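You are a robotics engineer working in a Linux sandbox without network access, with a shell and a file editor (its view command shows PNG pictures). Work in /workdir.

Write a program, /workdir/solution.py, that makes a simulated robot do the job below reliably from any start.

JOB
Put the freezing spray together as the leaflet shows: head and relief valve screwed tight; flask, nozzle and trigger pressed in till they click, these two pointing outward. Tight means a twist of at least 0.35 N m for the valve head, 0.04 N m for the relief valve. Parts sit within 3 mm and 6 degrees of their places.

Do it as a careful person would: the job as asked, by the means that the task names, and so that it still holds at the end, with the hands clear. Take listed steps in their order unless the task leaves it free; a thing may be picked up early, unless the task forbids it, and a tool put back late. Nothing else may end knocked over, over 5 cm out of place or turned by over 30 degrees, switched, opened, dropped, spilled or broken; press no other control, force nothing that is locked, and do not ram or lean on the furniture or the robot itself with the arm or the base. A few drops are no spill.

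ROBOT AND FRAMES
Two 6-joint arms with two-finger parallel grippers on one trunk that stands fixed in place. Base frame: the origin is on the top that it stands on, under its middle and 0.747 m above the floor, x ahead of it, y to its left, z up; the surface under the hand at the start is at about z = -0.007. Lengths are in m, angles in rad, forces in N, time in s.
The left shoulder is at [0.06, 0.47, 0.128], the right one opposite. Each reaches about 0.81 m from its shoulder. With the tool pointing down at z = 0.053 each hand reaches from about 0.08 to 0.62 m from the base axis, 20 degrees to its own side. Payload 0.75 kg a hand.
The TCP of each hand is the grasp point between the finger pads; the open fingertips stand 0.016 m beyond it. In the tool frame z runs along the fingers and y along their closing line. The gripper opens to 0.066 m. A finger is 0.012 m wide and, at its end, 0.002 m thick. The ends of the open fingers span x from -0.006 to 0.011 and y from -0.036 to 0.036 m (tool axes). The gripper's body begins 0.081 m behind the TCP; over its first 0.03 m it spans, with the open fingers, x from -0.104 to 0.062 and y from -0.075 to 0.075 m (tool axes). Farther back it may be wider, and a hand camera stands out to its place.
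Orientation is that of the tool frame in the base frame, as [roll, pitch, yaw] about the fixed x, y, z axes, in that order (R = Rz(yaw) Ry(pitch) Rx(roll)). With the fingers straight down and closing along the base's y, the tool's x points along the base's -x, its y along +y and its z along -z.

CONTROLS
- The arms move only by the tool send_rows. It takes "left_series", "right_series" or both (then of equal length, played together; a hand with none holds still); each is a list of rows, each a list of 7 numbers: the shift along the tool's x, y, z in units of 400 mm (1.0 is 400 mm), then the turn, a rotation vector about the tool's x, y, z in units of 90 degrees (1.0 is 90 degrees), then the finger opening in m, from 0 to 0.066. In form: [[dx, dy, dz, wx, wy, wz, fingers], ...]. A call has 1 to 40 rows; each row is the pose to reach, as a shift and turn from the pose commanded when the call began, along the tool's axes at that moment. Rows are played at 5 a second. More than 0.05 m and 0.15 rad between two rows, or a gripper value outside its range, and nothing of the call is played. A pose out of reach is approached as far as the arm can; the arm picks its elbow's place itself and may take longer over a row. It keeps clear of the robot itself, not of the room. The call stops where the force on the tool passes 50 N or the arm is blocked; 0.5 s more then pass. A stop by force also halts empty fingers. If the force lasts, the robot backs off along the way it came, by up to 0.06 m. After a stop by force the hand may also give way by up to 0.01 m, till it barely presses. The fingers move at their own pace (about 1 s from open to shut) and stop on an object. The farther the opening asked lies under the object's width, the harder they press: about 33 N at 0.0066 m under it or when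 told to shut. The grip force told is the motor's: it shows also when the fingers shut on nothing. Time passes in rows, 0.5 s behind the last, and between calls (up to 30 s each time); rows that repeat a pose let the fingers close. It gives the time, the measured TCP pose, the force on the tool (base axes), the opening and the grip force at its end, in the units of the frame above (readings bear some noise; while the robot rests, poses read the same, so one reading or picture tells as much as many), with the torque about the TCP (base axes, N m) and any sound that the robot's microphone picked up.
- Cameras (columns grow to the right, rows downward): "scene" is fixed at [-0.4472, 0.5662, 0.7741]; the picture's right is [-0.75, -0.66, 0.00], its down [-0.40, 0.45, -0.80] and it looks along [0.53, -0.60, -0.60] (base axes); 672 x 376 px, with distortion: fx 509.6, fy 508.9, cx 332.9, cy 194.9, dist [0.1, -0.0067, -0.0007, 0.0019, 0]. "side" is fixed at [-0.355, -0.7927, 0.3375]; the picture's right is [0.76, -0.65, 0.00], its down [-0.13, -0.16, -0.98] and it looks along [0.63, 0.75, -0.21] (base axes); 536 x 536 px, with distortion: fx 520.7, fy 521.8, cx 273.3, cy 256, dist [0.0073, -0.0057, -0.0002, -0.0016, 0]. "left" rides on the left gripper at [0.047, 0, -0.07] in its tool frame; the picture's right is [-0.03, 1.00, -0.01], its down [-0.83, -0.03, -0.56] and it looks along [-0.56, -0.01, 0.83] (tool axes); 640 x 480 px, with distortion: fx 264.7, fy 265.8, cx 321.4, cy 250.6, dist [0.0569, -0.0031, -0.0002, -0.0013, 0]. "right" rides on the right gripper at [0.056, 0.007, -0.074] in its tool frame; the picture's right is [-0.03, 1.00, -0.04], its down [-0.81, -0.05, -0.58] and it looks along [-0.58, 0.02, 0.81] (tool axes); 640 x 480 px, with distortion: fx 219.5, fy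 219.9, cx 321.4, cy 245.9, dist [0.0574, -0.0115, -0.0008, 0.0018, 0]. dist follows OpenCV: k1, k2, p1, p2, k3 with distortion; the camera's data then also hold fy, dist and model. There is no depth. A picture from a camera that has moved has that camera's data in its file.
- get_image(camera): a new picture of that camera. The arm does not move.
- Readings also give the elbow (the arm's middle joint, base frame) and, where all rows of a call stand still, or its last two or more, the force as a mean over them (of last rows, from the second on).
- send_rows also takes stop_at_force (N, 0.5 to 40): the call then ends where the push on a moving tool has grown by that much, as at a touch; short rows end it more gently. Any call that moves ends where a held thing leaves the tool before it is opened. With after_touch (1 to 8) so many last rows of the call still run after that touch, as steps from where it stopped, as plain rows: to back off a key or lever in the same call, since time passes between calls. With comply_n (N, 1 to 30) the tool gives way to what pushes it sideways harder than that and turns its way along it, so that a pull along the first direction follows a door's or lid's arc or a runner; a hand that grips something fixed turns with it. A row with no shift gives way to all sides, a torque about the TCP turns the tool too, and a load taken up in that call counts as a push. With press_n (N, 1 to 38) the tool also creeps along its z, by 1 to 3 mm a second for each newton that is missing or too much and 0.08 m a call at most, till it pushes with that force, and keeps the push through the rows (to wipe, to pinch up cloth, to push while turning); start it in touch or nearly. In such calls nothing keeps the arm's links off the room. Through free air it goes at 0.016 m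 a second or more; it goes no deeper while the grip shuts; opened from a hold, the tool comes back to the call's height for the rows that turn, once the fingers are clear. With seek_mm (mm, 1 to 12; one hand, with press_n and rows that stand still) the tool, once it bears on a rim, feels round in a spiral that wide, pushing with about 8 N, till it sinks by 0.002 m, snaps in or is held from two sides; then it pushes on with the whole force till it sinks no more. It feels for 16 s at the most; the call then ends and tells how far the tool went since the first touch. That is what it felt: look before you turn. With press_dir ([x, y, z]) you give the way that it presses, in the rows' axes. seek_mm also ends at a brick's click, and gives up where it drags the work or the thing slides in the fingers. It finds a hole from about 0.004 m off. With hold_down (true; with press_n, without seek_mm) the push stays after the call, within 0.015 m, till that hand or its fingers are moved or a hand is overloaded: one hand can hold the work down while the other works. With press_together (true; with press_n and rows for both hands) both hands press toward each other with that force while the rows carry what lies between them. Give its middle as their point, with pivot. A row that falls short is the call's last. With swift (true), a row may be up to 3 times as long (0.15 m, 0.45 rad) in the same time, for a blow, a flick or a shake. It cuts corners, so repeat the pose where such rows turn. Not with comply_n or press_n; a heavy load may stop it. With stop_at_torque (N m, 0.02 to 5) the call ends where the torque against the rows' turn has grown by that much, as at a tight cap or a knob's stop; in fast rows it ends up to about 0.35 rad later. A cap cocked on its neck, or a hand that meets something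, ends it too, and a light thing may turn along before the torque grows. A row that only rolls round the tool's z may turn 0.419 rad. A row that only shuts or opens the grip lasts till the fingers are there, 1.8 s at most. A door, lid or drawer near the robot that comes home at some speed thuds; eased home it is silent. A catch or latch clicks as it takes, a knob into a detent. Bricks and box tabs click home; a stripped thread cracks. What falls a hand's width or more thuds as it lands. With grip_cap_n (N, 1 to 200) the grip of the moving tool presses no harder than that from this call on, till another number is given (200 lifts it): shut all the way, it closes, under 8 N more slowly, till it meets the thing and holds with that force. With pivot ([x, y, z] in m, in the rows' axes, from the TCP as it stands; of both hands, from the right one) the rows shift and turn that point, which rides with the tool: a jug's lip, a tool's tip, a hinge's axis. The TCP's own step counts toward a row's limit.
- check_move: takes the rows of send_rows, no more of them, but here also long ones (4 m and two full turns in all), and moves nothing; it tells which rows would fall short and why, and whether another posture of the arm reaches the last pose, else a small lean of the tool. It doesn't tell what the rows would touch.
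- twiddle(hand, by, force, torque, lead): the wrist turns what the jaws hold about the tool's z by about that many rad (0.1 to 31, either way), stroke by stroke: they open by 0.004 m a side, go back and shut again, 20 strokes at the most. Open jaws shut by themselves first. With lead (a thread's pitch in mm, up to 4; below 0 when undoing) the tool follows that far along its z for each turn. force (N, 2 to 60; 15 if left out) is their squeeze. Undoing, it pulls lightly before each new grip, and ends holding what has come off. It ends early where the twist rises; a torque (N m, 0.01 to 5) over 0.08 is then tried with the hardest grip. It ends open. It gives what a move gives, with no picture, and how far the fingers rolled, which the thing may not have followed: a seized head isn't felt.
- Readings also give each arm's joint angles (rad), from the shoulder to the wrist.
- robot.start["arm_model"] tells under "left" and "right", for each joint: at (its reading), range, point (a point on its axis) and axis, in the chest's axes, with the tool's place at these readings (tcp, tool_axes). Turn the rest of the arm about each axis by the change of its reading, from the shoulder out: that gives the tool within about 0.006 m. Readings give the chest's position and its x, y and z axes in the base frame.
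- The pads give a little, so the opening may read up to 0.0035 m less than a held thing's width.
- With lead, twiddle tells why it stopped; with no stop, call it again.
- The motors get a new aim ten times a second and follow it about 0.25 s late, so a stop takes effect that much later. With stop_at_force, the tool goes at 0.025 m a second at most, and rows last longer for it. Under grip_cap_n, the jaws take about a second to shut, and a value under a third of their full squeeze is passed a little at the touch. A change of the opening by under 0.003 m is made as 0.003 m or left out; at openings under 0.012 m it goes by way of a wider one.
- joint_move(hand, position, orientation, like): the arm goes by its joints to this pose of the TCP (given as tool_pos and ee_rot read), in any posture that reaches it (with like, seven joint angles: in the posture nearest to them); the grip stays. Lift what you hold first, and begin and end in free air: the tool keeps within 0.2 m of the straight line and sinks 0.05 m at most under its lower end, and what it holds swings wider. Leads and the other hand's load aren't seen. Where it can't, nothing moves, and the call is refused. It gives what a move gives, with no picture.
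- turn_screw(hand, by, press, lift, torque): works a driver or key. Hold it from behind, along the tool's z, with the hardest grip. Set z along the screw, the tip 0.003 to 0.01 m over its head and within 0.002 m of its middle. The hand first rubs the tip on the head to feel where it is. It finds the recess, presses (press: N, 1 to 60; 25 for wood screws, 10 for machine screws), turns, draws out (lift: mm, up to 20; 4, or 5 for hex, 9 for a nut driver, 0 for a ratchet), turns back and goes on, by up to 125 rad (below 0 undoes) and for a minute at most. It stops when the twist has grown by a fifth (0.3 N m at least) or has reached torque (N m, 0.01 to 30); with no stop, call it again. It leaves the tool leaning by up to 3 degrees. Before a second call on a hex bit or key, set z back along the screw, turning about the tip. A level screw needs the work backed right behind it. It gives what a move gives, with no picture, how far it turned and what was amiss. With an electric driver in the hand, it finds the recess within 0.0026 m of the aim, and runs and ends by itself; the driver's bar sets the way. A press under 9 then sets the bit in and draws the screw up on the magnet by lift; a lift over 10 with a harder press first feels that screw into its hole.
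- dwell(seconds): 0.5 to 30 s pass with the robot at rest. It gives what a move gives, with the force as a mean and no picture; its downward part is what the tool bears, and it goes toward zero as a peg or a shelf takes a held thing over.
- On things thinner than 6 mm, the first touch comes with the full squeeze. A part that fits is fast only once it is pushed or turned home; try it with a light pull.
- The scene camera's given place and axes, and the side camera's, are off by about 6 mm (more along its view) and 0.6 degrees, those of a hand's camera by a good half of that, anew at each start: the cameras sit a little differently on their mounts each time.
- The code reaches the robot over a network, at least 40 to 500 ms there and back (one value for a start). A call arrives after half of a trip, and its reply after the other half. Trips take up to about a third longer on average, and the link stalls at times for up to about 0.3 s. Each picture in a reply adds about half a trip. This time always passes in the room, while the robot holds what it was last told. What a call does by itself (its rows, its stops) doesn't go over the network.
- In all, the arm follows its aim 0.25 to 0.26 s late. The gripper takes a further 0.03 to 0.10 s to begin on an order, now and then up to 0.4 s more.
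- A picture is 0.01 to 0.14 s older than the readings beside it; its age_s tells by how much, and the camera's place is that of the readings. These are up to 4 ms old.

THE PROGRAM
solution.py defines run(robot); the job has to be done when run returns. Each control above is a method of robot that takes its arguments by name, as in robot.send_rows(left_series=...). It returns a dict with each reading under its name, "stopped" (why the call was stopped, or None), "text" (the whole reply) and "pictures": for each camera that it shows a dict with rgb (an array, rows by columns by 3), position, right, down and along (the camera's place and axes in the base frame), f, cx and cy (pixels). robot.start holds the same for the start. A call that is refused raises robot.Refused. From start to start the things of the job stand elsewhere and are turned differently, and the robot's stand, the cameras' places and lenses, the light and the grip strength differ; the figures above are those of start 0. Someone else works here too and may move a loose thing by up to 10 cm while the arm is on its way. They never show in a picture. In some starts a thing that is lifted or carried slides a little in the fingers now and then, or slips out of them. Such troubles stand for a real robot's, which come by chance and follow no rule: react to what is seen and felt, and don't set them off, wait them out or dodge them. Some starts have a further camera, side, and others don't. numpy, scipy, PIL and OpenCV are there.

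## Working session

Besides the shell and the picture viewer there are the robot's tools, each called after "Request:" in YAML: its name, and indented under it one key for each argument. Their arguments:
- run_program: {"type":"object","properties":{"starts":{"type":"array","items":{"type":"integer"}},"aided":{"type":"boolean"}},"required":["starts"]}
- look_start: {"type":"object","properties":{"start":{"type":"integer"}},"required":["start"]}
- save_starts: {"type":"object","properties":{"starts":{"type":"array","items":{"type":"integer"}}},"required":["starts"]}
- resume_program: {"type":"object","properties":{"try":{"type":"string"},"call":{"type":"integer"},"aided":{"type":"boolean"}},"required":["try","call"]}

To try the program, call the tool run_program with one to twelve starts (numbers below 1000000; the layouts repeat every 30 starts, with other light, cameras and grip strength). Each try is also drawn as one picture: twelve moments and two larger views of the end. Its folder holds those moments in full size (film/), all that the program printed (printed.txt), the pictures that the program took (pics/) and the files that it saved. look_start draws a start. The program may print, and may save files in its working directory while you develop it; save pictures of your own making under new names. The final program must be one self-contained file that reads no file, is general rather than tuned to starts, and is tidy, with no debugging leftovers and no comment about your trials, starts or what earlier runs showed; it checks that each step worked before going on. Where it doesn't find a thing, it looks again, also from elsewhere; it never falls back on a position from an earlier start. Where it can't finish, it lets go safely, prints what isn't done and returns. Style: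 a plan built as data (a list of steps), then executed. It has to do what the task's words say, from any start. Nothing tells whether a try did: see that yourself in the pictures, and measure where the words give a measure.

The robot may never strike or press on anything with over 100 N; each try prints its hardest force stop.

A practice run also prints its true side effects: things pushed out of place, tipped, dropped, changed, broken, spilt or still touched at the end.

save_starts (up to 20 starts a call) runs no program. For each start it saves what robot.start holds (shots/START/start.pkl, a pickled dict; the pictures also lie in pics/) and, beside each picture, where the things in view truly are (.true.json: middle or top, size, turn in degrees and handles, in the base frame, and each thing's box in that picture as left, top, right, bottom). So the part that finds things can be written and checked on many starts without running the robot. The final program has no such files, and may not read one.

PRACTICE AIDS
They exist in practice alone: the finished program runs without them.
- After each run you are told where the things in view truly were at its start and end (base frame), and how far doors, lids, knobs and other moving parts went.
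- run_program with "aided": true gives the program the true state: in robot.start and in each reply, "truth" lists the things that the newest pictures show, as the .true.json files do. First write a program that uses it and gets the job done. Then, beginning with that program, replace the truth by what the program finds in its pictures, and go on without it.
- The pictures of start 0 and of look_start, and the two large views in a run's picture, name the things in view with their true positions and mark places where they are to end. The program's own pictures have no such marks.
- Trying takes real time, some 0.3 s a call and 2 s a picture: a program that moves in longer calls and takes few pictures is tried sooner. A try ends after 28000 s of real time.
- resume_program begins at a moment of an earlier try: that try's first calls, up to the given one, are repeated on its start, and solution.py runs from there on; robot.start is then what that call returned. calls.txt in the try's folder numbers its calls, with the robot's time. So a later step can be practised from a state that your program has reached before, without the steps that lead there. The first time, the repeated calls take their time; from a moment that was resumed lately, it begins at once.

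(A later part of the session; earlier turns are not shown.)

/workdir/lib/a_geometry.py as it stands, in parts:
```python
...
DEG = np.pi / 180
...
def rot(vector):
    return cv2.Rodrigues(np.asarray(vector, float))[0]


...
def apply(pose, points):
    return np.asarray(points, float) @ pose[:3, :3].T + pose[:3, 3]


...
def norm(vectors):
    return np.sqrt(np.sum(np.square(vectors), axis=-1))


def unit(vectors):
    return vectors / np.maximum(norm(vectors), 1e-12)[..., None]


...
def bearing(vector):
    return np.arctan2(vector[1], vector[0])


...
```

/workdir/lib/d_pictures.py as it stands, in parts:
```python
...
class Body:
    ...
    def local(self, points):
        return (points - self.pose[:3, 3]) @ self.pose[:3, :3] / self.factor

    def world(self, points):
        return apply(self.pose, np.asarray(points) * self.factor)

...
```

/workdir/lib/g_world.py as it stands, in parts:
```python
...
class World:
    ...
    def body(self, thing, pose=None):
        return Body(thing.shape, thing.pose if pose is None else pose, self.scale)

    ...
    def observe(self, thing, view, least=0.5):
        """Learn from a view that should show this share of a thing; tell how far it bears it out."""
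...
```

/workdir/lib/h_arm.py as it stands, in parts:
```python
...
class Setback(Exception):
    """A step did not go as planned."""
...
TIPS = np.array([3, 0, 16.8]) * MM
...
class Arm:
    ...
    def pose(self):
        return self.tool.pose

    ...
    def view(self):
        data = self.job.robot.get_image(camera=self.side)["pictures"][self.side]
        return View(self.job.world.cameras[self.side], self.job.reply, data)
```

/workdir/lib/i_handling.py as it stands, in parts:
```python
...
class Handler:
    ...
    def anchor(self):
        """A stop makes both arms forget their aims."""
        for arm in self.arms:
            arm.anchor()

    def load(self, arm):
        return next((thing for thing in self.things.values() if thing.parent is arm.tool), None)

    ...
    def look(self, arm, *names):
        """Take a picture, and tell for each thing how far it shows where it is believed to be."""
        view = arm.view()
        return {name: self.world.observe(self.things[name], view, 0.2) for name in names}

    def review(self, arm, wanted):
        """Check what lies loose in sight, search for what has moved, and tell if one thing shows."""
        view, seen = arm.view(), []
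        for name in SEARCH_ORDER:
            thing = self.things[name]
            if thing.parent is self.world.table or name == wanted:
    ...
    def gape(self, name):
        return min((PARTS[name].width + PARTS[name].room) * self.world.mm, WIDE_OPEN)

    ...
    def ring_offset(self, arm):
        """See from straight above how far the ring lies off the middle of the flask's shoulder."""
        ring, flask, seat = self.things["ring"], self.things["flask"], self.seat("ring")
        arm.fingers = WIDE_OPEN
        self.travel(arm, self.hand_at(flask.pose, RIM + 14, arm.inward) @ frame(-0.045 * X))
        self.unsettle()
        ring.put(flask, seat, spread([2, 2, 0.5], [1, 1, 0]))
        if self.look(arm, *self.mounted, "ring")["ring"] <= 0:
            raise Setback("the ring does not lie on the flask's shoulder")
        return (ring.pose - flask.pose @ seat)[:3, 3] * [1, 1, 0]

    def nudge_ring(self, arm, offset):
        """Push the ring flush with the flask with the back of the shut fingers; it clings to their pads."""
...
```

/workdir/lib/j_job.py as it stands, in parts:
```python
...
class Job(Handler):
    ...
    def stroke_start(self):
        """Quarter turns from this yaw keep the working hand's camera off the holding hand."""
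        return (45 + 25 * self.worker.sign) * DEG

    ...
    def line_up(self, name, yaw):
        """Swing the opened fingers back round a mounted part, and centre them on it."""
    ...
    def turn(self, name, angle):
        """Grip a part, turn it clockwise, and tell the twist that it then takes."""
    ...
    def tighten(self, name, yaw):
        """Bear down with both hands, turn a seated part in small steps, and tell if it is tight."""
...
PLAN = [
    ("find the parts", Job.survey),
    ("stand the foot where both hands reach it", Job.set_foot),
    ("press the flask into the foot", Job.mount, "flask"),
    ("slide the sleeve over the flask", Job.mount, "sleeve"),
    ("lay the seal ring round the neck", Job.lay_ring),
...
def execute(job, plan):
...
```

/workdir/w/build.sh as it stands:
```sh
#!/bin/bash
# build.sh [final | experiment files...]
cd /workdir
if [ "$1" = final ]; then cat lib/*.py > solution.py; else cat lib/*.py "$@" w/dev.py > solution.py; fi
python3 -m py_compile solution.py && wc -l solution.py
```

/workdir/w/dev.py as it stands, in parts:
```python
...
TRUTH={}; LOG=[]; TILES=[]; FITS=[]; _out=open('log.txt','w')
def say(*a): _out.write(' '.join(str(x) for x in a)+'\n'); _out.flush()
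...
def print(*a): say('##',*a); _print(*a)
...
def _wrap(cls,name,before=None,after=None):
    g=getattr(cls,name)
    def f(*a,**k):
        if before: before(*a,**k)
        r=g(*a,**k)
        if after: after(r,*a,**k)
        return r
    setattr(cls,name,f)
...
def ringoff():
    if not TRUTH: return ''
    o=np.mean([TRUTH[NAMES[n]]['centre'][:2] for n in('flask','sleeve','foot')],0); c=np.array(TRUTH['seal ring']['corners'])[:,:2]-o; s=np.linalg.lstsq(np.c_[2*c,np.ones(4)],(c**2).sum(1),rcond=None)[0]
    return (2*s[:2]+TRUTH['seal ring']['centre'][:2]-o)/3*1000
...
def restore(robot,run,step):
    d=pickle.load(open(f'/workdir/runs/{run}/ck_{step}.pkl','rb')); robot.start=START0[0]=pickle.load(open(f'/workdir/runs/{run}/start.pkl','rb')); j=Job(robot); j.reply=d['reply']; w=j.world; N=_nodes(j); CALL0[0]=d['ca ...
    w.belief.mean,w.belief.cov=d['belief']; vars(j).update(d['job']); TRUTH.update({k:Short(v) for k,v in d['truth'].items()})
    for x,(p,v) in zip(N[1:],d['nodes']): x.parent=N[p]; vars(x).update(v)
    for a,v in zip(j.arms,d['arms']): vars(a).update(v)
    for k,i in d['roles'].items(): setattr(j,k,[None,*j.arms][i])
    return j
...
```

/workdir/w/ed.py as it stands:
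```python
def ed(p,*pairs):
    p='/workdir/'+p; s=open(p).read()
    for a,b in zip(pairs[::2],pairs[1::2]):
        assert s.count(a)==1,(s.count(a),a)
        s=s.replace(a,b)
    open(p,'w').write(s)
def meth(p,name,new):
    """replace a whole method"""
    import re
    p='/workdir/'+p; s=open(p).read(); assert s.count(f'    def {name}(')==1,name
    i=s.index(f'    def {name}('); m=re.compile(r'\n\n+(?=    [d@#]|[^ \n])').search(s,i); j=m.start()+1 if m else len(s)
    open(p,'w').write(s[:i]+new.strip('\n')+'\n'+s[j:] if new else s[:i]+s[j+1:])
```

```bash
cd /workdir && cat > w/x2.py <<'E'

NUDGE=[20,101.5,24.8]
def run(robot):
    j=restore(robot,'057_start20',5); j.anchor(); arm=j.worker; f=j.things['flask']; j.mounted.remove('ring'); D=[X]; last=[]
    def off(o=None):
        o=ringoff() if o is None else o[:2]*1000; return f'{o@D[0][:2]:.1f}/{o@np.cross(Z,D[0])[:2]:.1f}'
    _wrap(Arm,'creep',after=lambda r,a,g,*k:last.append((lambda p:f'r{norm(p[:2]):.1f} h{p[2]:.1f} ')(j.world.body(f).local(apply(a.pose,TIPS)))+off()+f" t{TRUTH['spray flask']['tilt']}"))
    o=j.ring_offset(arm)
    for roll,h in ((4,101.5),(-4,101.5),(4,99)):
        for a in (-90,90,0,180):
            NUDGE[:]=[roll,h,24.6]; D[0]=rot(a*DEG*Z)@X; b=off(),off(o); j.nudge_ring(arm,D[0]); o=j.ring_offset(arm)
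            say('push',roll,h,a,'before',*b,'|',last[-2],'| after',off(),off(o))
E
w/build.sh w/x2.py
```

```text
2157 solution.py
```

Request:
resume_program:
  try: "057_start20"
  call: 201
  aided: true

```text
start 20: the program ran to its end; ended at 571 s after 213 calls; force stops 0; side effects: none; picture: runs/065_start20/film.png
truly, at the start (base frame, m): spray foot middle [0.151, 0.09, 0.009], turned -74.0 degrees; insulating sleeve middle [0.256, 0.244, 0.033], turned -58.0 degrees; seal ring middle [0.054, -0.108, 0.014]; dip tube middle [0.126, -0.127, 0.059], turned 130.0 degrees; spray flask middle [0.157, 0.282, 0.058], turned -93.0 degrees; valve head middle [0.032, 0.334, 0.02], turned -54.0 degrees; relief valve middle [0.047, -0.191, 0.019], turned -69.0 degrees; spray nozzle middle [0.058, -0.258, 0.043], turned -88.0 degrees; spray trigger middle [0.131, -0.254, 0.039], turned 90.0 degrees; leaflet middle [0.364, -0.048, 0.138], turned -89.0 degrees; drying beads tub middle [0.557, -0.581, 0.042], turned -92.0 degrees; spray parts stand middle [0.089, -0.177, 0.047], turned -88.0 degrees
truly, at the end (base frame, m): spray foot middle [0.121, -0.001, 0.009], turned -33.0 degrees; insulating sleeve middle [0.121, -0.001, 0.058], turned -116.0 degrees; seal ring middle [0.122, -0.001, 0.108]; dip tube middle [0.126, -0.127, 0.059], turned 130.0 degrees; spray flask middle [0.121, -0.001, 0.066], turned -94.0 degrees; valve head middle [0.032, 0.334, 0.02], turned -54.0 degrees; relief valve middle [0.047, -0.191, 0.019], turned -69.0 degrees; spray nozzle middle [0.058, -0.258, 0.043], turned -88.0 degrees; spray trigger middle [0.131, -0.254, 0.039], turned 90.0 degrees; leaflet middle [0.364, -0.048, 0.138], turned -89.0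 degrees; spray parts stand middle [0.089, -0.177, 0.047], turned -88.0 degrees
214 calls, 383 s, cpu 19 s
```

```bash
cd /workdir && grep -E "^(push|##)" runs/065_start20/log.txt | cut -c1-150 | head -100
```

```text
push 4 101.5 -90 before 1.5/-0.0 1.1/0.2 | r24.7 h101.3 1.1/0.5 t0 | after 1.1/0.5 0.7/1.0
push 4 101.5 90 before -1.1/-0.5 -0.7/-1.0 | r24.3 h98.4 -1.7/-0.5 t0 | after -0.9/-1.1 -0.8/-0.7
push 4 101.5 0 before 1.1/-0.9 0.7/-0.8 | r24.8 h101.6 0.7/-0.8 t0 | after 0.9/-1.4 0.3/-1.3
push 4 101.5 180 before -0.9/1.4 -0.3/1.3 | r24.9 h101.8 -0.9/1.4 t0 | after -0.9/1.4 -0.3/1.2
push -4 101.5 -90 before 1.4/0.9 1.2/0.3 | r23.9 h104.1 -0.4/0.7 t2 | after 1.3/0.4 1.0/0.2
push -4 101.5 90 before -1.3/-0.4 -1.0/-0.2 | r24.5 h102.5 -2.6/-0.1 t1 | after -1.4/-0.2 -1.1/-0.2
push -4 101.5 0 before 0.2/-1.4 0.2/-1.1 | r26.2 h101.8 -0.7/-1.9 t1 | after 0.5/-1.5 0.2/-1.1
push -4 101.5 180 before -0.5/1.5 -0.2/1.1 | r26.1 h101.8 -1.3/1.4 t1 | after -0.6/0.7 -0.2/1.0
push 4 99 -90 before 0.7/0.6 1.0/0.2 | r23.7 h100.2 -0.3/2.2 t1 | after 0.7/2.3 -0.1/1.9
push 4 99 90 before -0.7/-2.3 0.1/-1.9 | r24.5 h98.0 -1.2/-2.2 t0 | after -0.5/-2.2 -0.0/-1.7
push 4 99 0 before 2.2/-0.5 1.7/-0.0 | r24.9 h100.6 1.4/0.4 t0 | after 1.5/0.1 1.1/-0.1
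push 4 99 180 before -1.5/-0.1 -1.1/0.1 | r24.9 h99.1 -1.2/-0.1 t0 | after -1.2/-0.1 -1.1/0.1
## 214 calls, 383 s, cpu 19 s
```

```bash
cd /workdir && export OMP_NUM_THREADS=1 OPENBLAS_NUM_THREADS=1; cat > w/ring2.py <<'E'
import pickle,numpy as np,sys,glob,os
np.set_printoptions(precision=1,suppress=True,linewidth=200)
for p in sorted(sum([glob.glob(f'/workdir/runs/{a}*/log.pkl') for a in sys.argv[1:]],[])):
    L=pickle.load(open(p,'rb')); R=[]
    for i,r in enumerate(L):
        T={t['name']:t for t in r.get('truth',[])}
        if not all(n in T for n in('seal ring','spray flask','valve head','spray parts stand')): continue
        t,f,h=T['seal ring'],T['spray flask'],T['valve head']; k=T['spray parts stand']['size'][0]/.22
        if np.hypot(*(np.subtract(t['centre'],f['centre'])[:2]))>.012 or f['tilt']>1: continue
        if not(np.hypot(*(np.subtract(h['centre'],f['centre'])[:2]))<.004 and h['centre'][2]<.15): continue
        o=np.r_[h['centre'][:2],f['foot_top_z'][1]]
        c=(np.array(t['corners'])-o)*1000; s=np.linalg.lstsq(np.c_[2*c[:,:2],np.ones(4)],(c[:,:2]**2).sum(1),rcond=None)[0]
        e=(2*s[:2]+(t['centre']-o)[:2]*1000)/3; a=-np.radians(f['yaw']); e=np.array([[np.cos(a),-np.sin(a)],[np.sin(a),np.cos(a)]])@e
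        R.append([i,h['yaw']-f['yaw'],(h['foot_top_z'][0]-o[2])*1000/k+127,*e,np.sqrt(s[2]+s[0]**2+s[1]**2)/k])
    if len(R)<10: continue
    R=np.array(R); R[:,1]=np.degrees(np.unwrap(np.radians(R[:,1]))); R[:,1]-=R[:,1].min()
    if R[:,1].max()<500 or R[:,2].min()>109.5: continue
    out=[]
    for lo,hi in((700,9999),(360,700),(150,360),(40,150),(0,40)):
        c=R[(R[:,1]>=lo)&(R[:,1]<hi)]
        if len(c): m=c.mean(0); out.append(f'z{m[2]:.1f} {np.hypot(*m[3:5]):.1f}@{np.degrees(np.arctan2(m[4],m[3])):.0f} r{m[5]:.1f}')
    print(p.split('/')[-2],f'k{k:.2f}',' | '.join(out))
E
python3 w/ring2.py 0
```

```text
018_start0 k1.00 z114.9 1.4@-168 r22.2 | z112.1 1.3@-171 r22.5 | z110.4 1.2@-150 r22.2 | z109.9 1.2@-151 r22.1 | z108.9 1.5@-171 r22.5
038_start0 k1.00 z114.0 1.6@75 r22.2 | z111.4 2.2@73 r22.2 | z109.8 1.9@67 r22.3 | z108.9 1.9@78 r22.1 | z108.7 3.0@12 r22.2
038_start7 k0.94 z115.0 2.0@-86 r22.4 | z111.6 1.9@-82 r22.6 | z109.5 2.2@-90 r22.2 | z108.8 1.9@-84 r22.5 | z108.8 3.3@-124 r22.7
042_start1 k0.97 z114.6 1.5@80 r22.0 | z112.1 1.4@100 r22.2 | z110.3 1.3@123 r22.2 | z109.5 2.0@70 r22.1 | z108.9 1.6@15 r22.1
043_start22 k0.98 z115.1 1.7@95 r22.2 | z112.0 1.5@100 r22.0 | z110.2 1.1@104 r22.1 | z109.6 1.7@170 r22.2 | z108.7 3.3@109 r22.8
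043_start28 k0.94 z115.9 2.2@-142 r22.2 | z111.7 2.4@-147 r22.2 | z109.9 2.1@-148 r22.3 | z108.9 2.9@176 r22.9 | z108.5 3.5@112 r22.8
043_start29 k0.99 z115.5 1.8@153 r22.3 | z112.0 1.5@147 r22.2 | z110.3 1.9@154 r22.1 | z108.8 2.0@-171 r22.8 | z108.7 3.1@155 r22.6
043_start6 k0.96 z114.9 1.5@-5 r22.2 | z111.9 1.5@3 r22.2 | z110.2 1.1@11 r22.2 | z109.4 3.4@117 r22.4 | z109.0 3.4@76 r22.6
057_start20 k0.96 z114.2 1.7@11 r22.2 | z111.6 2.0@1 r22.3 | z110.5 2.0@7 r22.3 | z109.4 2.2@16 r22.3 | z108.7 3.1@-17 r22.8
057_start22 k0.98 z115.1 1.3@69 r22.2 | z111.9 1.4@55 r22.2 | z109.9 1.6@82 r22.2 | z108.9 1.8@88 r22.1 | z109.1 2.7@34 r22.6
```

```bash
cd /workdir && export OMP_NUM_THREADS=1 OPENBLAS_NUM_THREADS=1; grep -h "^centre" runs/063*/log.txt | sed 's/ true.*//; s/centre//' | tr '\n' ' '; echo; cat > w/ring3.py <<'E'
import pickle,numpy as np,sys,glob,os
for run in sys.argv[1:]:
    L=pickle.load(open(f'/workdir/runs/{run}/log.pkl','rb')); R=[]
    for i,r in enumerate(L):
        T={t['name']:t for t in r.get('truth',[])}
        if 'time' not in r or not all(n in T for n in('seal ring','spray flask','valve head','spray parts stand')): continue
        t,f,h=T['seal ring'],T['spray flask'],T['valve head']; k=T['spray parts stand']['size'][0]/.22
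        if not(np.hypot(*(np.subtract(h['centre'],f['centre'])[:2]))<.006 and h['centre'][2]<.15): continue
        o=np.r_[np.array(h['centre'][:2])*.63+.37*np.array(f['centre'][:2]),f['foot_top_z'][1]]
        c=(np.array(t['corners'])-o)*1000; s=np.linalg.lstsq(np.c_[2*c[:,:2],np.ones(4)],(c[:,:2]**2).sum(1),rcond=None)[0]
        e=(s[:2]+(t['centre']-o)[:2]*1000)/2; side='left' if 'left_series' in r['kw'] else 'right'
        R.append([i,h['yaw']-f['yaw'],(h['centre'][2]-f['centre'][2])*1000/k+63.5-24.4,*e,f['yaw'],r[side+'_wrist_torque'][2],r[side+'_ft_force'][2],f['tilt'],h['tilt']])
    R=np.array(R); R[:,1]=np.degrees(np.unwrap(np.radians(R[:,1]))); n=np.argmax(R[:,6]>.52); R[:,1]-=R[n,1]; print(run); last=None
    for m in R[:n+1]:
        if m[1]<300 and(last is None or abs(m[1]-last[1])>4 or np.hypot(*(m-last)[3:5])>.7): print(f'{m[1]:.0f}:z{m[2]:.0f} {np.hypot(*m[3:5]):.1f}@{np.degrees(np.arctan2(m[4],m[3])):.0f} T{m[6]*100:.0f} F{m[7]:.0f}',end=' | '); last=m
    print()
E
python3 w/ring3.py 057_start20 057_start22 043_start22 043_start28 043_start29 043_start6 042_start1 038_start0 038_start7
```

```text
 ---  [ 0.3 -0.5]  ---  [ 0.3 -1.9]  [-1.9  0.2]  [-2.1  0.1]  [-0.8 -0.5]  ---  [-1.1 -0.8]  [-1.2 -1.3]  [1.7 1.6]  [ 1.2 -1.6]  [ 1.6 -0. ]  [ 0.  -1.7]  [ 0.3 -1.3]  [ 0.2 -1. ]  ---  [ 1.  -1.7]  [ 0.3 -1. ]  [ 0.1 -1.4]  [-0.  -1.2]  [ 0.1 -1.3]  [-0.  -1.1]  ---  [ 0.5 -0.2] 
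057_start20
269:z111 2.0@-91 T10 F0 | 180:z110 2.0@-91 T7 F-0 | 91:z110 1.9@-80 T4 F4 | 63:z109 2.1@-70 T9 F7 | 33:z109 3.0@-76 T12 F4 | 6:z109 3.1@-104 T35 F0 | 2:z109 3.4@-123 T31 F10 | 
057_start22
266:z110 1.3@-16 T9 F-0 | 266:z110 2.0@-30 T-4 F-1 | 238:z110 1.6@-38 T5 F0 | 208:z110 1.9@-21 T10 F0 | 178:z110 1.3@-3 T5 F0 | 148:z110 1.9@-20 T5 F-0 | 119:z110 1.0@-40 T5 F-0 | 89:z110 1.4@-43 T2 F1 | 89:z110 2.7@-8 T2 F4 | 60:z110 1.8@-5 T9 F-1 | 34:z110 2.5@-64 T15 F2 | 13:z109 1.7@-81 T32 F4 | 14:z109 2.5@-83 T2 F1 | 14:z109 1.6@-86 T-12 F11 | 9:z109 1.9@-80 T26 F13 | 4:z109 2.0@-83 T24 F12 | 
043_start22
269:z111 1.0@-5 T7 F0 | 179:z110 1.0@-5 T8 F1 | 90:z110 2.5@38 T7 F-5 | 90:z110 1.6@93 T-3 F-0 | 19:z109 3.2@-24 T21 F-1 | 19:z110 3.8@-11 T-6 F-2 | 10:z109 2.9@-106 T20 F3 | 7:z109 3.5@-98 T24 F19 | 2:z109 3.1@-99 T30 F16 | 
043_start28
243:z110 2.6@-58 T5 F-0 | 154:z110 2.0@-58 T9 F-0 | 65:z109 2.7@-89 T11 F2 | 0:z109 3.5@-162 T53 F6 | 
043_start29
245:z110 2.2@59 T8 F0 | 245:z110 2.0@81 T-2 F-5 | 156:z110 2.0@59 T12 F-0 | 67:z109 2.3@100 T11 F1 | 8:z109 3.1@35 T29 F-1 | 8:z109 3.0@20 T-3 F-3 | 0:z109 3.3@-37 T22 F-0 | 0:z109 3.8@-46 T-7 F-0 | 0:z109 3.0@-53 T69 F11 | 
043_start6
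241:z111 1.8@-93 T12 F1 | 152:z111 1.1@-32 T10 F-2 | 152:z110 0.8@19 T-3 F3 | 72:z110 3.3@13 T10 F-1 | 19:z109 2.5@-66 T9 F0 | 20:z110 3.3@-62 T-3 F-3 | 4:z109 3.5@-141 T33 F0 | 5:z109 3.1@-152 T6 F0 | 5:z109 3.5@-141 T4 F8 | 0:z109 3.5@-145 T34 F6 | 
042_start1
246:z111 1.9@3 T14 F3 | 246:z111 1.2@4 T-2 F3 | 157:z110 2.1@6 T7 F-3 | 157:z110 1.2@5 T-2 F-0 | 68:z109 1.9@-27 T11 F-2 | 68:z110 1.8@-55 T-5 F-7 | 0:z109 2.0@-123 T78 F5 | 
038_start0
294:z110 2.2@-71 T4 F8 | 288:z110 2.2@-71 T3 F8 | 282:z110 1.6@-64 T7 F10 | 276:z110 2.2@-71 T6 F6 | 270:z110 1.6@-64 T9 F9 | 264:z110 2.2@-71 T5 F10 | 258:z110 2.1@-84 T5 F10 | 252:z110 2.1@-84 T6 F9 | 246:z110 2.1@-84 T4 F5 | 240:z110 2.2@-71 T6 F5 | 234:z110 2.2@-71 T6 F4 | 228:z110 2.2@-71 T7 F8 | 222:z110 1.6@-64 T8 F11 | 216:z110 2.2@-71 T10 F8 | 210:z110 2.2@-71 T4 F10 | 204:z109 1.9@-87 T8 F6 | 198:z109 1.9@-87 T11 F11 | 192:z109 2.0@-69 T5 F0 | 186:z109 1.9@-87 T7 F8 | 180:z109 1.5@-58 T4 F6 | 175:z109 1.5@-58 T5 F11 | 169:z109 1.5@-58 T4 F8 | 163:z109 1.5@-58 T4 F3 | 157:z109 1.6@-58 T8 F10 | 151:z109 1.9@-64 T4 F4 | 145:z110 1.7@-56 T9 F11 | 139:z110 2.3@-65 T3 F3 | 129:z109 2.3@-65 T10 F9 | 123:z109 2.1@-63 T7 F10 | 117:z109 2.1@-69 T9 F8 | 111:z109 1.9@-70 T7 F10 | 105:z109 2.4@-71 T4 F10 | 99:z109 2.4@-71 T4 F7 | 93:z109 2.4@-68 T5 F8 | 87:z109 2.8@-48 T6 F6 | 81:z109 2.6@-47 T7 F8 | 75:z109 1.8@-46 T3 F2 | 69:z109 1.7@-49 T9 F10 | 63:z108 1.7@-83 T9 F4 | 57:z108 1.0@-48 T15 F10 | 51:z108 1.0@-61 T9 F7 | 51:z109 1.7@-47 T-8 F-1 | 46:z109 2.0@-64 T12 F9 | 40:z108 1.4@-56 T19 F6 | 34:z108 1.6@-54 T24 F6 | 28:z108 2.2@-89 T15 F7 | 22:z108 2.8@-91 T19 F10 | 17:z108 3.1@-116 T27 F8 | 12:z108 2.5@-123 T40 F10 | 6:z108 2.8@-128 T41 F11 | 0:z108 2.8@-130 T57 F6 | 
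038_start7
246:z111 2.2@8 T9 F1 | 157:z110 2.1@1 T9 F-0 | 69:z110 1.9@2 T5 F-1 | 3:z110 2.9@-50 T29 F5 | 3:z110 3.3@-61 T-4 F-5 | 1:z110 3.1@-77 T46 F8 | 0:z110 3.9@-80 T58 F12 | 
```

```bash
cd /workdir; grep "^==" runs/057_start20/log.txt | head -12; cat > w/x2.py <<'E'

def run(robot):
    j=restore(robot,'057_start20',4); j.anchor(); execute(j,PLAN[7:10])
E
w/build.sh w/x2.py
```

```text
== 0 survey call 0 real 0 k 0.970
== 1 set_foot call 21 real 136 k 0.954
== 2 mount flask call 48 real 194 k 0.957
== 3 mount sleeve call 121 real 294 k 0.959
== 4 lay_ring call 174 real 369 k 0.960
== 5 mount tube call 201 real 430 k 0.959
== 6 mount head call 252 real 501 k 0.959
== 7 steady call 296 real 565 k 0.959
== 8 screw head call 319 real 598 k 0.960
== 9 screw valve call 378 real 1000 k 0.960
== 10 face call 488 real 1749 k 0.960
== 11 mount trigger call 505 real 1863 k 0.960
2148 solution.py
```

Request:
resume_program:
  try: "057_start20"
  call: 174
  aided: true

```text
start 20: the program ran to its end; ended at 421 s after 117 calls; force stops 0; side effects: w cryo grip is still touched; picture: runs/066_start20/film.png
truly, at the start (base frame, m): spray foot middle [0.151, 0.09, 0.009], turned -74.0 degrees; insulating sleeve middle [0.256, 0.244, 0.033], turned -58.0 degrees; seal ring middle [0.054, -0.108, 0.014]; dip tube middle [0.126, -0.127, 0.059], turned 130.0 degrees; spray flask middle [0.157, 0.282, 0.058], turned -93.0 degrees; valve head middle [0.032, 0.334, 0.02], turned -54.0 degrees; relief valve middle [0.047, -0.191, 0.019], turned -69.0 degrees; spray nozzle middle [0.058, -0.258, 0.043], turned -88.0 degrees; spray trigger middle [0.131, -0.254, 0.039], turned 90.0 degrees; leaflet middle [0.364, -0.048, 0.138], turned -89.0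 degrees; drying beads tub middle [0.557, -0.581, 0.042], turned -92.0 degrees; spray parts stand middle [0.089, -0.177, 0.047], turned -88.0 degrees
truly, at the end (base frame, m): spray foot middle [0.122, 0.0, 0.008], turned -58.0 degrees; insulating sleeve middle [0.121, 0.001, 0.055], turned -117.0 degrees; seal ring middle [0.054, -0.108, 0.014]; dip tube middle [0.126, -0.127, 0.059], turned 130.0 degrees; spray flask middle [0.122, 0.0, 0.064], turned -118.0 degrees; valve head middle [0.122, 0.0, 0.132], turned 174.0 degrees; relief valve middle [0.047, -0.191, 0.019], turned -69.0 degrees; spray nozzle middle [0.058, -0.258, 0.043], turned -88.0 degrees; spray trigger middle [0.131, -0.254, 0.039], turned 90.0 degrees; spray parts stand middle [0.089, -0.177, 0.047], turned -88.0 degrees; leaflet middle [0.364, -0.048, 0.138], turned -89.0 degrees
The spray is put together.
118 calls, 344 s, cpu 14 s
```

```bash
cd /workdir && for r in 066_start20 057_start20; do grep -E "^(turn head|##)" runs/$r/log.txt | sed 's/ <foot.*//; s/turn head //; s/hold [-0-9]* head\[.*\]//' | head -42 | tr '\n' '|'; echo; done
```

```text
90: 7 y16t0|90: 5 y-74t0|90: 5 y-162t0|90: 9 y109t0|90: 6 y21t0|90: 10 y-69t0|90: 3 y-155t0|90: 11 y116t0|90: 2 y27t0|30: 8 y-2t0|30: 10 y-32t0|30: 22 y-58t0|30: 39 y-68t0|0: -4 y-68t0|2: 32 y-68t0|2: 78 y-68t0|## The spray is put together.|## 118 calls, 344 s, cpu 14 s|
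90: 9 y-104t0|90: 2 y168t0|90: 2 y79t0|90: 9 y-8t0|90: 7 y-98t0|90: 4 y172t0|90: 10 y82t0|90: 7 y-7t0|90: 4 y-96t0|30: 9 y-124t0|30: 12 y-154t0|30: 35 y179t0|0: -4 y-179t0|2: 27 y-180t0|2: 22 y179t0|2: 22 y177t0|2: 31 y175t0|2: 33 y173t0|2: 61 y173t0|61: 17 y173t0|0: -2 y173t0|2: 39 y173t0|2: 69 y173t0|## Setback (clear the hands and check the spray): not seen in place: trigger, nozzle|## Setback (clear the hands and check the spray): not seen in place: trigger|## Setback (clear the hands and check the spray): not seen in place: trigger|## Setback (clear the hands and check the spray): not seen in place: trigger|## Not done: clear the hands and check the spray|## 654 calls, 2453 s, cpu 123 s|
```

```bash
cd /workdir; cat > w/x2.py <<'E'

def roff():
    o=np.array(TRUTH['valve head']['centre'][:2])*.63+.37*np.array(TRUTH['spray flask']['centre'][:2]); c=np.array(TRUTH['seal ring']['corners'])[:,:2]-o; s=np.linalg.lstsq(np.c_[2*c,np.ones(4)],(c**2).sum(1),rcond=None)[0]
    e=(s[:2]+TRUTH['seal ring']['centre'][:2]-o)/2*1000; return f'{norm(e):.1f}@{bearing(e)/DEG:.0f}'
def run(robot):
    j=restore(robot,'057_start17',5); j.anchor()
    _wrap(Job,'turn',after=lambda r,j,n,a:say('ro',f'{a/DEG:.0f}:{r*100:.0f}',roff()))
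    execute(j,PLAN[7:10]); yaw=j.stroke_start()
    for _ in range(3):
        j.line_up('head',yaw); j.worker.roll(np.pi/2,j.gape('head')); j.turn('head',-np.pi/2)
        j.line_up('head',yaw)
        for a in (30,30,20): j.turn('head',a*DEG)
        j.tighten('head',yaw)
E
w/build.sh w/x2.py
```

```text
2158 solution.py
```

Request:
resume_program:
  try: "057_start17"
  call: 201
  aided: true

```text
start 17: the program ran to its end; ended at 676 s after 234 calls; force stops 0; side effects: w cryo grip is still touched; picture: runs/067_start17/film.png
truly, at the start (base frame, m): spray foot middle [0.164, 0.03, 0.007], turned -88.0 degrees; insulating sleeve middle [0.117, 0.318, 0.031], turned -124.0 degrees; seal ring middle [0.247, -0.117, 0.012]; dip tube middle [0.315, -0.113, 0.057], turned 87.0 degrees; spray flask middle [0.263, 0.197, 0.057], turned -85.0 degrees; valve head middle [0.168, 0.18, 0.018], turned -83.0 degrees; relief valve middle [0.252, -0.185, 0.017], turned -116.0 degrees; spray nozzle middle [0.241, -0.272, 0.042], turned -90.0 degrees; spray trigger middle [0.319, -0.245, 0.037], turned 108.0 degrees; leaflet middle [0.467, 0.094, 0.124], turned -90.0 degrees; spray parts stand middle [0.276, -0.189, 0.046], turned -90.0 degrees
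truly, at the end (base frame, m): spray foot middle [0.128, -0.02, 0.006], turned -60.0 degrees; insulating sleeve middle [0.128, -0.019, 0.055], turned -64.0 degrees; seal ring middle [0.131, -0.021, 0.108]; dip tube middle [0.313, -0.067, 0.008], turned 10.0 degrees; spray flask middle [0.128, -0.02, 0.064], turned -95.0 degrees; valve head middle [0.128, -0.02, 0.134], turned -95.0 degrees; relief valve middle [0.252, -0.188, 0.017], turned -115.0 degrees; spray nozzle middle [0.241, -0.275, 0.042], turned -90.0 degrees; spray trigger middle [0.319, -0.25, 0.035], turned 115.0 degrees; spray parts stand middle [0.276, -0.192, 0.046], turned -90.0 degrees; leaflet middle [0.467, 0.094, 0.124], turned -90.0 degrees
The spray is put together.
235 calls, 1094 s, cpu 32 s
```

```bash
cd /workdir && grep -E "^(ro |##)" runs/067_start17/log.txt | sed 's/^ro //' | tr '\n' '|'
```

```text
90:7 1.9@-95|90:11 1.9@-95|90:9 1.9@-92|90:7 1.9@-95|90:8 1.5@-107|90:8 1.2@-126|90:7 2.4@-107|90:10 1.3@-94|90:7 2.0@-99|30:6 1.8@-103|30:9 1.8@-103|30:9 1.8@-103|30:7 1.8@-103|30:7 1.8@-103|30:11 1.2@-111|30:8 2.3@-113|30:5 1.9@-99|30:13 1.5@-168|30:13 2.0@-91|30:20 1.4@-123|30:77 1.5@-114|0:0 1.4@-131|2:46 1.4@-131|2:83 1.4@-131|## The spray is put together.|-90:-10 2.2@142|30:17 3.0@110|30:12 3.5@79|20:13 3.3@56|0:2 3.1@64|2:11 3.5@58|2:12 4.1@67|2:13 4.0@63|2:13 3.3@60|2:56 3.3@60|-90:-6 1.5@154|30:10 2.1@115|30:17 2.0@72|20:14 2.0@60|0:-3 3.0@52|2:14 2.9@49|2:9 3.0@52|2:12 2.8@48|2:15 2.8@48|2:32 2.8@47|2:69 2.8@47|-90:-3 2.6@-15|30:10 2.0@-26|30:21 3.4@-49|20:14 2.9@-23|0:-4 2.3@-28|2:11 3.0@-23|2:17 3.0@-24|2:13 2.7@-19|2:18 3.2@-14|2:21 3.3@-11|2:36 3.2@-13|2:72 3.2@-13|## 235 calls, 1094 s, cpu 32 s|
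```

```bash
cd /workdir && cat > w/x2.py <<'E'

NUDGE=[4,98.5,24.8]
def run(robot):
    j=restore(robot,'057_start20',5); j.anchor(); arm=j.worker; f=j.things['flask']; j.mounted.remove('ring'); D=[X]; last=[]
    def off(o): o=o[:2]*1000; return f'{o@D[0][:2]:.1f}/{o@np.cross(Z,D[0])[:2]:.1f}'
    _wrap(Arm,'creep',after=lambda r,a,g,*k:last.append((lambda p:f'r{p@D[0]:.1f} s{p@np.cross(Z,D[0]):.1f} h{p[2]:.1f}')((apply(a.pose,TIPS)-f.pose[:3,3])/j.world.mm)+f" t{TRUTH['spray flask']['tilt']}"))
    for a in (None,0,130,250,60,180):
        if a is not None:
            NUDGE[:]=[-14,98,25]; D[0]=rot(a*DEG*Z)@X; j.nudge_ring(arm,D[0])
        o=j.ring_offset(arm); say('push --- spoil',a,off(o)); NUDGE[:]=[4,98.5,24.8]
        for _ in range(4):
            if norm(o)<.0006: break
            D[0]=unit(o); b=off(o); j.nudge_ring(arm,o); o=j.ring_offset(arm)
            say('push',f'{bearing(D[0])/DEG:.0f}',b,'|',last[-2],'|',last[-1][:-3],'| after',off(o))
E
w/build.sh w/x2.py
```

```text
2159 solution.py
```

Request:
resume_program:
  try: "057_start20"
  call: 201
  aided: true

```text
start 20: the program ran to its end; ended at 311 s after 16 calls; force stops 0; side effects: none; picture: runs/068_start20/film.png
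truly, at the start (base frame, m): spray foot middle [0.151, 0.09, 0.009], turned -74.0 degrees; insulating sleeve middle [0.256, 0.244, 0.033], turned -58.0 degrees; seal ring middle [0.054, -0.108, 0.014]; dip tube middle [0.126, -0.127, 0.059], turned 130.0 degrees; spray flask middle [0.157, 0.282, 0.058], turned -93.0 degrees; valve head middle [0.032, 0.334, 0.02], turned -54.0 degrees; relief valve middle [0.047, -0.191, 0.019], turned -69.0 degrees; spray nozzle middle [0.058, -0.258, 0.043], turned -88.0 degrees; spray trigger middle [0.131, -0.254, 0.039], turned 90.0 degrees; leaflet middle [0.364, -0.048, 0.138], turned -89.0 degrees; drying beads tub middle [0.557, -0.581, 0.042], turned -92.0 degrees; spray parts stand middle [0.089, -0.177, 0.047], turned -88.0 degrees
truly, at the end (base frame, m): spray foot middle [0.123, 0.0, 0.009], turned -34.0 degrees; insulating sleeve middle [0.122, 0.0, 0.058], turned -117.0 degrees; seal ring middle [0.123, 0.0, 0.108]; dip tube middle [0.126, -0.127, 0.059], turned 130.0 degrees; spray flask middle [0.123, 0.0, 0.066], turned -95.0 degrees; valve head middle [0.032, 0.334, 0.02], turned -54.0 degrees; relief valve middle [0.047, -0.191, 0.019], turned -69.0 degrees; spray nozzle middle [0.058, -0.258, 0.043], turned -88.0 degrees; spray trigger middle [0.131, -0.254, 0.039], turned 90.0 degrees; leaflet middle [0.364, -0.048, 0.138], turned -89.0 degrees; spray parts stand middle [0.089, -0.177, 0.047], turned -88.0 degrees
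CRASH  f
    r=g(*a,**k)
  File "solution.py", line 1529, in ring_offset
    raise Setback("the ring does not lie on the flask's shoulder")
<run_path>.Setback: the ring does not lie on the flask's shoulder

17 calls, 46 s, cpu 3 s
```

```bash
cd /workdir && grep -E "^(push|##)" runs/068_start20/log.txt | cut -c5-150 | head -100
```

```text
 --- spoil None 0.2/-1.0
RASH  f
7 calls, 46 s, cpu 3 s
```

```bash
cd /workdir && grep -E "fit" runs/068_start20/log.txt | cut -c5-110 | (head -4; tail -4); python3 - <<'E'
import cv2,glob,numpy as np
P=sorted(glob.glob('/workdir/runs/068_start20/pics/*right.png')); print([p[-14:] for p in P])
im=[cv2.imread(p) for p in (P[1] if len(P)>4 else P[0],P[-1])]
out=[]
for i in im:
    o=(i[...,2].astype(int)-i[...,0]>80)&(i[...,1]>60); ys,xs=np.nonzero(o); cx,cy=int(np.median(xs)),int(np.median(ys))
    out.append(cv2.resize(cv2.getRectSubPix(i,(220,220),(cx,cy)),None,fx=2.2,fy=2.2,interpolation=cv2.INTER_CUBIC))
cv2.imwrite('/workdir/w/a.png',np.hstack(out))
E
```

```text
fit 4r foot sup1.00 seen0.33 len415 m0.4 [ 0.3 -0.3 -0.2 -0.  -0.   0. ]
fit 4r flask sup0.98 seen0.62 len526 m1.2 [-0.  -0.1 -0.9  0.1 -0.1 -0. ]
fit 4r sleeve sup0.46 seen0.33 len397 m1.4 [-0.1  0.1  1.1 -0.1 -0.1 -0. ]
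fit 4r ring sup0.79 seen0.50 len382 m1.2 [ 0.2 -1.   1.   0.  -0.  -0. ]
['/233_right.png', '/237_right.png', '/239_right.png', '/242_right.png', '/250_right.png']
```

View /workdir/w/a.png

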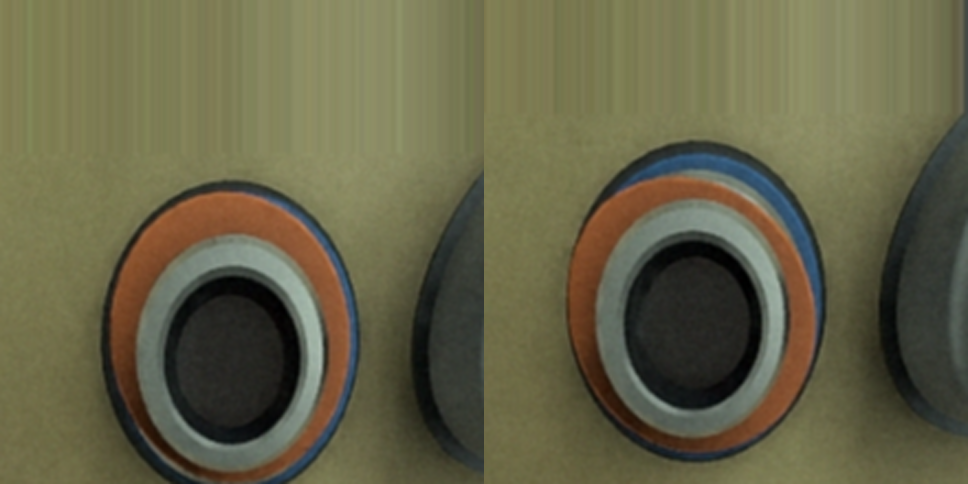

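```bash
cd /workdir && grep -E "fit" runs/068_start20/log.txt | cut -c5-110 | tail -10; grep -h "fit.* ring" runs/06[345]*/log.txt | awk '{printf "%s ", substr($4,4)}'; cat lib/f_fitting.py | sed -n 1,112p
```

```text
fit 6r foot sup0.78 seen0.45 len358 m0.9 [-0.6  0.1  0.8  0.1 -0.   0. ]
fit 6r flask sup0.97 seen0.56 len402 m0.7 [ 0.2  0.1  0.  -0.  -0.1 -0. ]
fit 6r sleeve sup0.79 seen0.49 len359 m0.5 [-0.1 -0.2  0.  -0.1  0.   0.1]
fit 9r foot sup0.82 seen0.45 len412 m1.1 [-0.4 -0.1  0.1  0.1 -0.1  0. ]
fit 9r flask sup0.84 seen0.38 len399 m1.0 [ 0.1 -0.   0.5  0.  -0.1 -0. ]
fit 9r sleeve sup0.85 seen0.39 len355 m1.1 [-0.  -0.  -0.1 -0.3  0.1  0.2]
fit 16r foot sup0.98 seen0.33 len417 m0.5 [ 0.6  0.2  0.3  0.  -0.   0. ]
fit 16r flask sup0.98 seen0.62 len529 m1.1 [-0.  -0.1 -0.8  0.1 -0.  -0. ]
fit 16r sleeve sup0.39 seen0.33 len399 m0.9 [-0.1 -0.   0.8 -0.  -0.1 -0. ]
fit 16r ring sup0.45 seen0.50 len371 m1.3 [-0.4  2.2  0.6 -0.  -0.   0. ]
0.66 0.89 0.87 1.00 0.99 0.95 0.93 0.84 0.94 0.95 0.92 0.90 0.96 0.96 0.88 0.97 1.00 0.92 0.86 0.72 0.83 0.89 0.94 0.90 0.99 0.87 0.88 1.00 1.00 0.84 0.78 0.91 0.91 0.94 1.00 1.00 0.99 1.00 0.81 0.87 0.94 0.98 

# ---------------------------------------------------------------- finding a shape in a picture

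SCATTER = qmc.Sobol(6, seed=1).random(512)
SCATTER_NORMAL = ndtri(0.005 + 0.99 * SCATTER)


def edge_scores(picture, camera, outline, pivot, twists, level, count=90):
    """How well the outline lies on edges of its colour, for each of many twists about pivot."""
    share = np.cumsum(outline.weights) / outline.weights.sum()
    chosen = np.searchsorted(share, (np.arange(count) + 0.5) / count)
    turns = camera[:3, :3].T @ Rotation.from_rotvec(twists[:, 3:]).as_matrix()
    points = ((outline.points[chosen] - pivot) @ turns.transpose(0, 2, 1)
              + apply(inverse(camera), pivot + twists[:, :3])[:, None])
    pixels = picture.project(points)
    inside = picture.contains(pixels)
    direction = np.round(bearing(outline.normals[chosen].T) / np.pi * 8) % 8
    pixels[..., 1] += direction * picture.size[1]
    scores = np.zeros(inside.shape)
    for colour in set(outline.colour[chosen]):
        mine = outline.colour[chosen] == colour
        scores[:, mine] = remap(picture.edge_maps(colour)[level], pixels[:, mine] / 2 ** level)
    return (scores * inside).mean(1) / 255


class Fit:
    """Where a picture shows a body, as a twist from where it is expected with some covariance."""

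    def __init__(self, picture, camera, body, screens, prior, breadth=1.3):
        self.picture, self.camera, self.body = picture, camera, body
        self.screens, self.prior = screens, prior
        self.twist = np.zeros(6)
        self.support = self.seen = self.length = 0.0
        if self.hunt(breadth):
            self.polish()

    @classmethod
    def best(cls, *setting):
        """The best of a wide search and, unless that is beyond doubt, of narrower ones."""
        fits = []
        for breadth in (1.3, 0.45, 0):
            fits.append(cls(*setting, breadth))
            if not 0.1 < fits[0].support < 0.85:
                break
        return max(fits, key=lambda fit: fit.support - 0.003 * fit.surprise ** 2)

    @property
    def pose(self):
        return nudged(self.body.pose, self.twist)

    def outline(self):
        body = Body(self.body.shape, self.pose, self.body.scale)
        outline = Outline(self.picture, self.camera, body, self.screens)
        self.seen, self.length = len(outline.index) / max(outline.whole, 1), outline.lengths.sum()
        return outline if len(outline.index) >= 10 and self.length > 30 else None

    def hunt(self, breadth):
        """Try many twists within so many standard deviations, and narrow them down on the best."""
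        outline = self.outline()
        if not outline:
            return False
        root = np.linalg.cholesky(self.prior)
        slopes = outline.slopes(self.pose) @ root * np.sqrt(2 / len(outline.index))
        _, sway, ways = np.linalg.svd(slopes, full_matrices=False)
        width, place = sway[0] * breadth, np.zeros(6)
        while width > 1:
            tries = SCATTER_NORMAL * np.minimum(width / (sway + 1e-9), breadth) @ ways
            level = int(np.clip(np.log2(width) - 0.3, 0, 4))
            scores = edge_scores(self.picture, self.camera, outline, self.pose[:3, 3],
                                 tries @ root.T, level)
            scores *= np.exp(-0.004 * norm(place + tries) ** 2)
            order = np.argsort(-scores)[:8]
            close = norm((tries[order] - tries[order[0]]) @ ways.T * sway) < 1.5 * width
            place = place + tries[order[close]].mean(0)
            self.twist, width = root @ place, width * 0.65
            outline = self.outline()
            if not outline:
                return False
        return True

    def polish(self):
        """Pull the outline onto the nearest edges, and count how much of it they bear out."""
        for reach in (5, 3.5, 2.5, 2, 2):
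            outline = self.outline()
            if not outline:
                return
            offsets, strength = self.picture.edge_offsets(outline.pixels, outline.normals, reach)
            trust = ramp(strength, 1.5, 4) * self.colouring(outline, offsets)
            weights = (trust * np.minimum(1, outline.lengths / 5) * (3 / reach) ** 2
                       / (1 + (2.5 * offsets / reach) ** 2) ** 2)
            slopes = outline.slopes(self.pose)
            self.information = slopes.T @ (slopes * weights[:, None])
            self.pull = slopes.T @ (weights * offsets) + self.information @ self.twist
            self.twist = self.prior @ np.linalg.solve(np.eye(6) + self.information @ self.prior,
                                                      self.pull)
        self.support = np.average(trust * ramp(abs(offsets), 1.6, 0.8), weights=outline.weights)

    def colouring(self, outline, offsets):
        """How well the pixels just inside the edges fit the body's colours."""
        depths = offsets[:, None] - np.array([1, 2, 3])
        rgb = remap(self.picture.rgb,
                    outline.pixels[:, None] + outline.normals[:, None] * depths[..., None])
        fits = np.zeros(len(offsets))
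        for colour in set(outline.colour):
            mine = outline.colour == colour
            fits[mine] = likeness(colour, rgb[mine]).max(1)
        return fits

    @property
    def surprise(self):
        return np.sqrt(self.twist @ np.linalg.solve(self.prior, self.twist))
```

```bash
cd /workdir && python3 - <<'E'
import sys; sys.path.insert(0,'w')
from ed import *
ed('lib/i_handling.py','''        if self.look(arm, *self.mounted, "ring")["ring"] <= 0:
            raise Setback("the ring does not lie on the flask's shoulder")
        return (ring.pose - flask.pose @ seat)[:3, 3] * [1, 1, 0]
''','''        view = arm.view()
        for name in self.mounted:
            self.world.observe(self.things[name], view, 0.2)
        fit = self.world.fit(ring, view)
        if fit.support < 0.3:
            raise Setback("the ring does not lie on the flask's shoulder")
        return (fit.pose - flask.pose @ seat)[:3, 3] * [1, 1, 0]
''')
ed('w/x2.py','NUDGE[:]=[4,98.5,24.8]','NUDGE[:]=[-14,102,25.2]','NUDGE[:]=[-14,98,25]','NUDGE[:]=[-4,98,25.6]')
E
w/build.sh w/x2.py
```

```text
2163 solution.py
```

Request:
resume_program:
  try: "057_start20"
  call: 201
  aided: true

```text
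start 20: the program ran to its end; ended at 1276 s after 694 calls; force stops 0; side effects: none; picture: runs/069_start20/film.png
truly, at the start (base frame, m): spray foot middle [0.151, 0.09, 0.009], turned -74.0 degrees; insulating sleeve middle [0.256, 0.244, 0.033], turned -58.0 degrees; seal ring middle [0.054, -0.108, 0.014]; dip tube middle [0.126, -0.127, 0.059], turned 130.0 degrees; spray flask middle [0.157, 0.282, 0.058], turned -93.0 degrees; valve head middle [0.032, 0.334, 0.02], turned -54.0 degrees; relief valve middle [0.047, -0.191, 0.019], turned -69.0 degrees; spray nozzle middle [0.058, -0.258, 0.043], turned -88.0 degrees; spray trigger middle [0.131, -0.254, 0.039], turned 90.0 degrees; leaflet middle [0.364, -0.048, 0.138], turned -89.0 degrees; drying beads tub middle [0.557, -0.581, 0.042], turned -92.0 degrees; spray parts stand middle [0.089, -0.177, 0.047], turned -88.0 degrees
truly, at the end (base frame, m): spray foot middle [0.139, 0.057, 0.009], turned -9.0 degrees; insulating sleeve middle [0.139, 0.057, 0.058], turned -92.0 degrees; seal ring middle [0.14, 0.055, 0.108]; dip tube middle [0.126, -0.127, 0.059], turned 130.0 degrees; spray flask middle [0.139, 0.057, 0.066], turned -70.0 degrees; valve head middle [0.032, 0.334, 0.02], turned -54.0 degrees; relief valve middle [0.047, -0.191, 0.019], turned -69.0 degrees; spray nozzle middle [0.058, -0.258, 0.043], turned -88.0 degrees; spray trigger middle [0.131, -0.254, 0.039], turned 90.0 degrees; leaflet middle [0.364, -0.048, 0.138], turned -89.0 degrees; spray parts stand middle [0.089, -0.177, 0.047], turned -88.0 degrees
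695 calls, 1115 s, cpu 50 s
```

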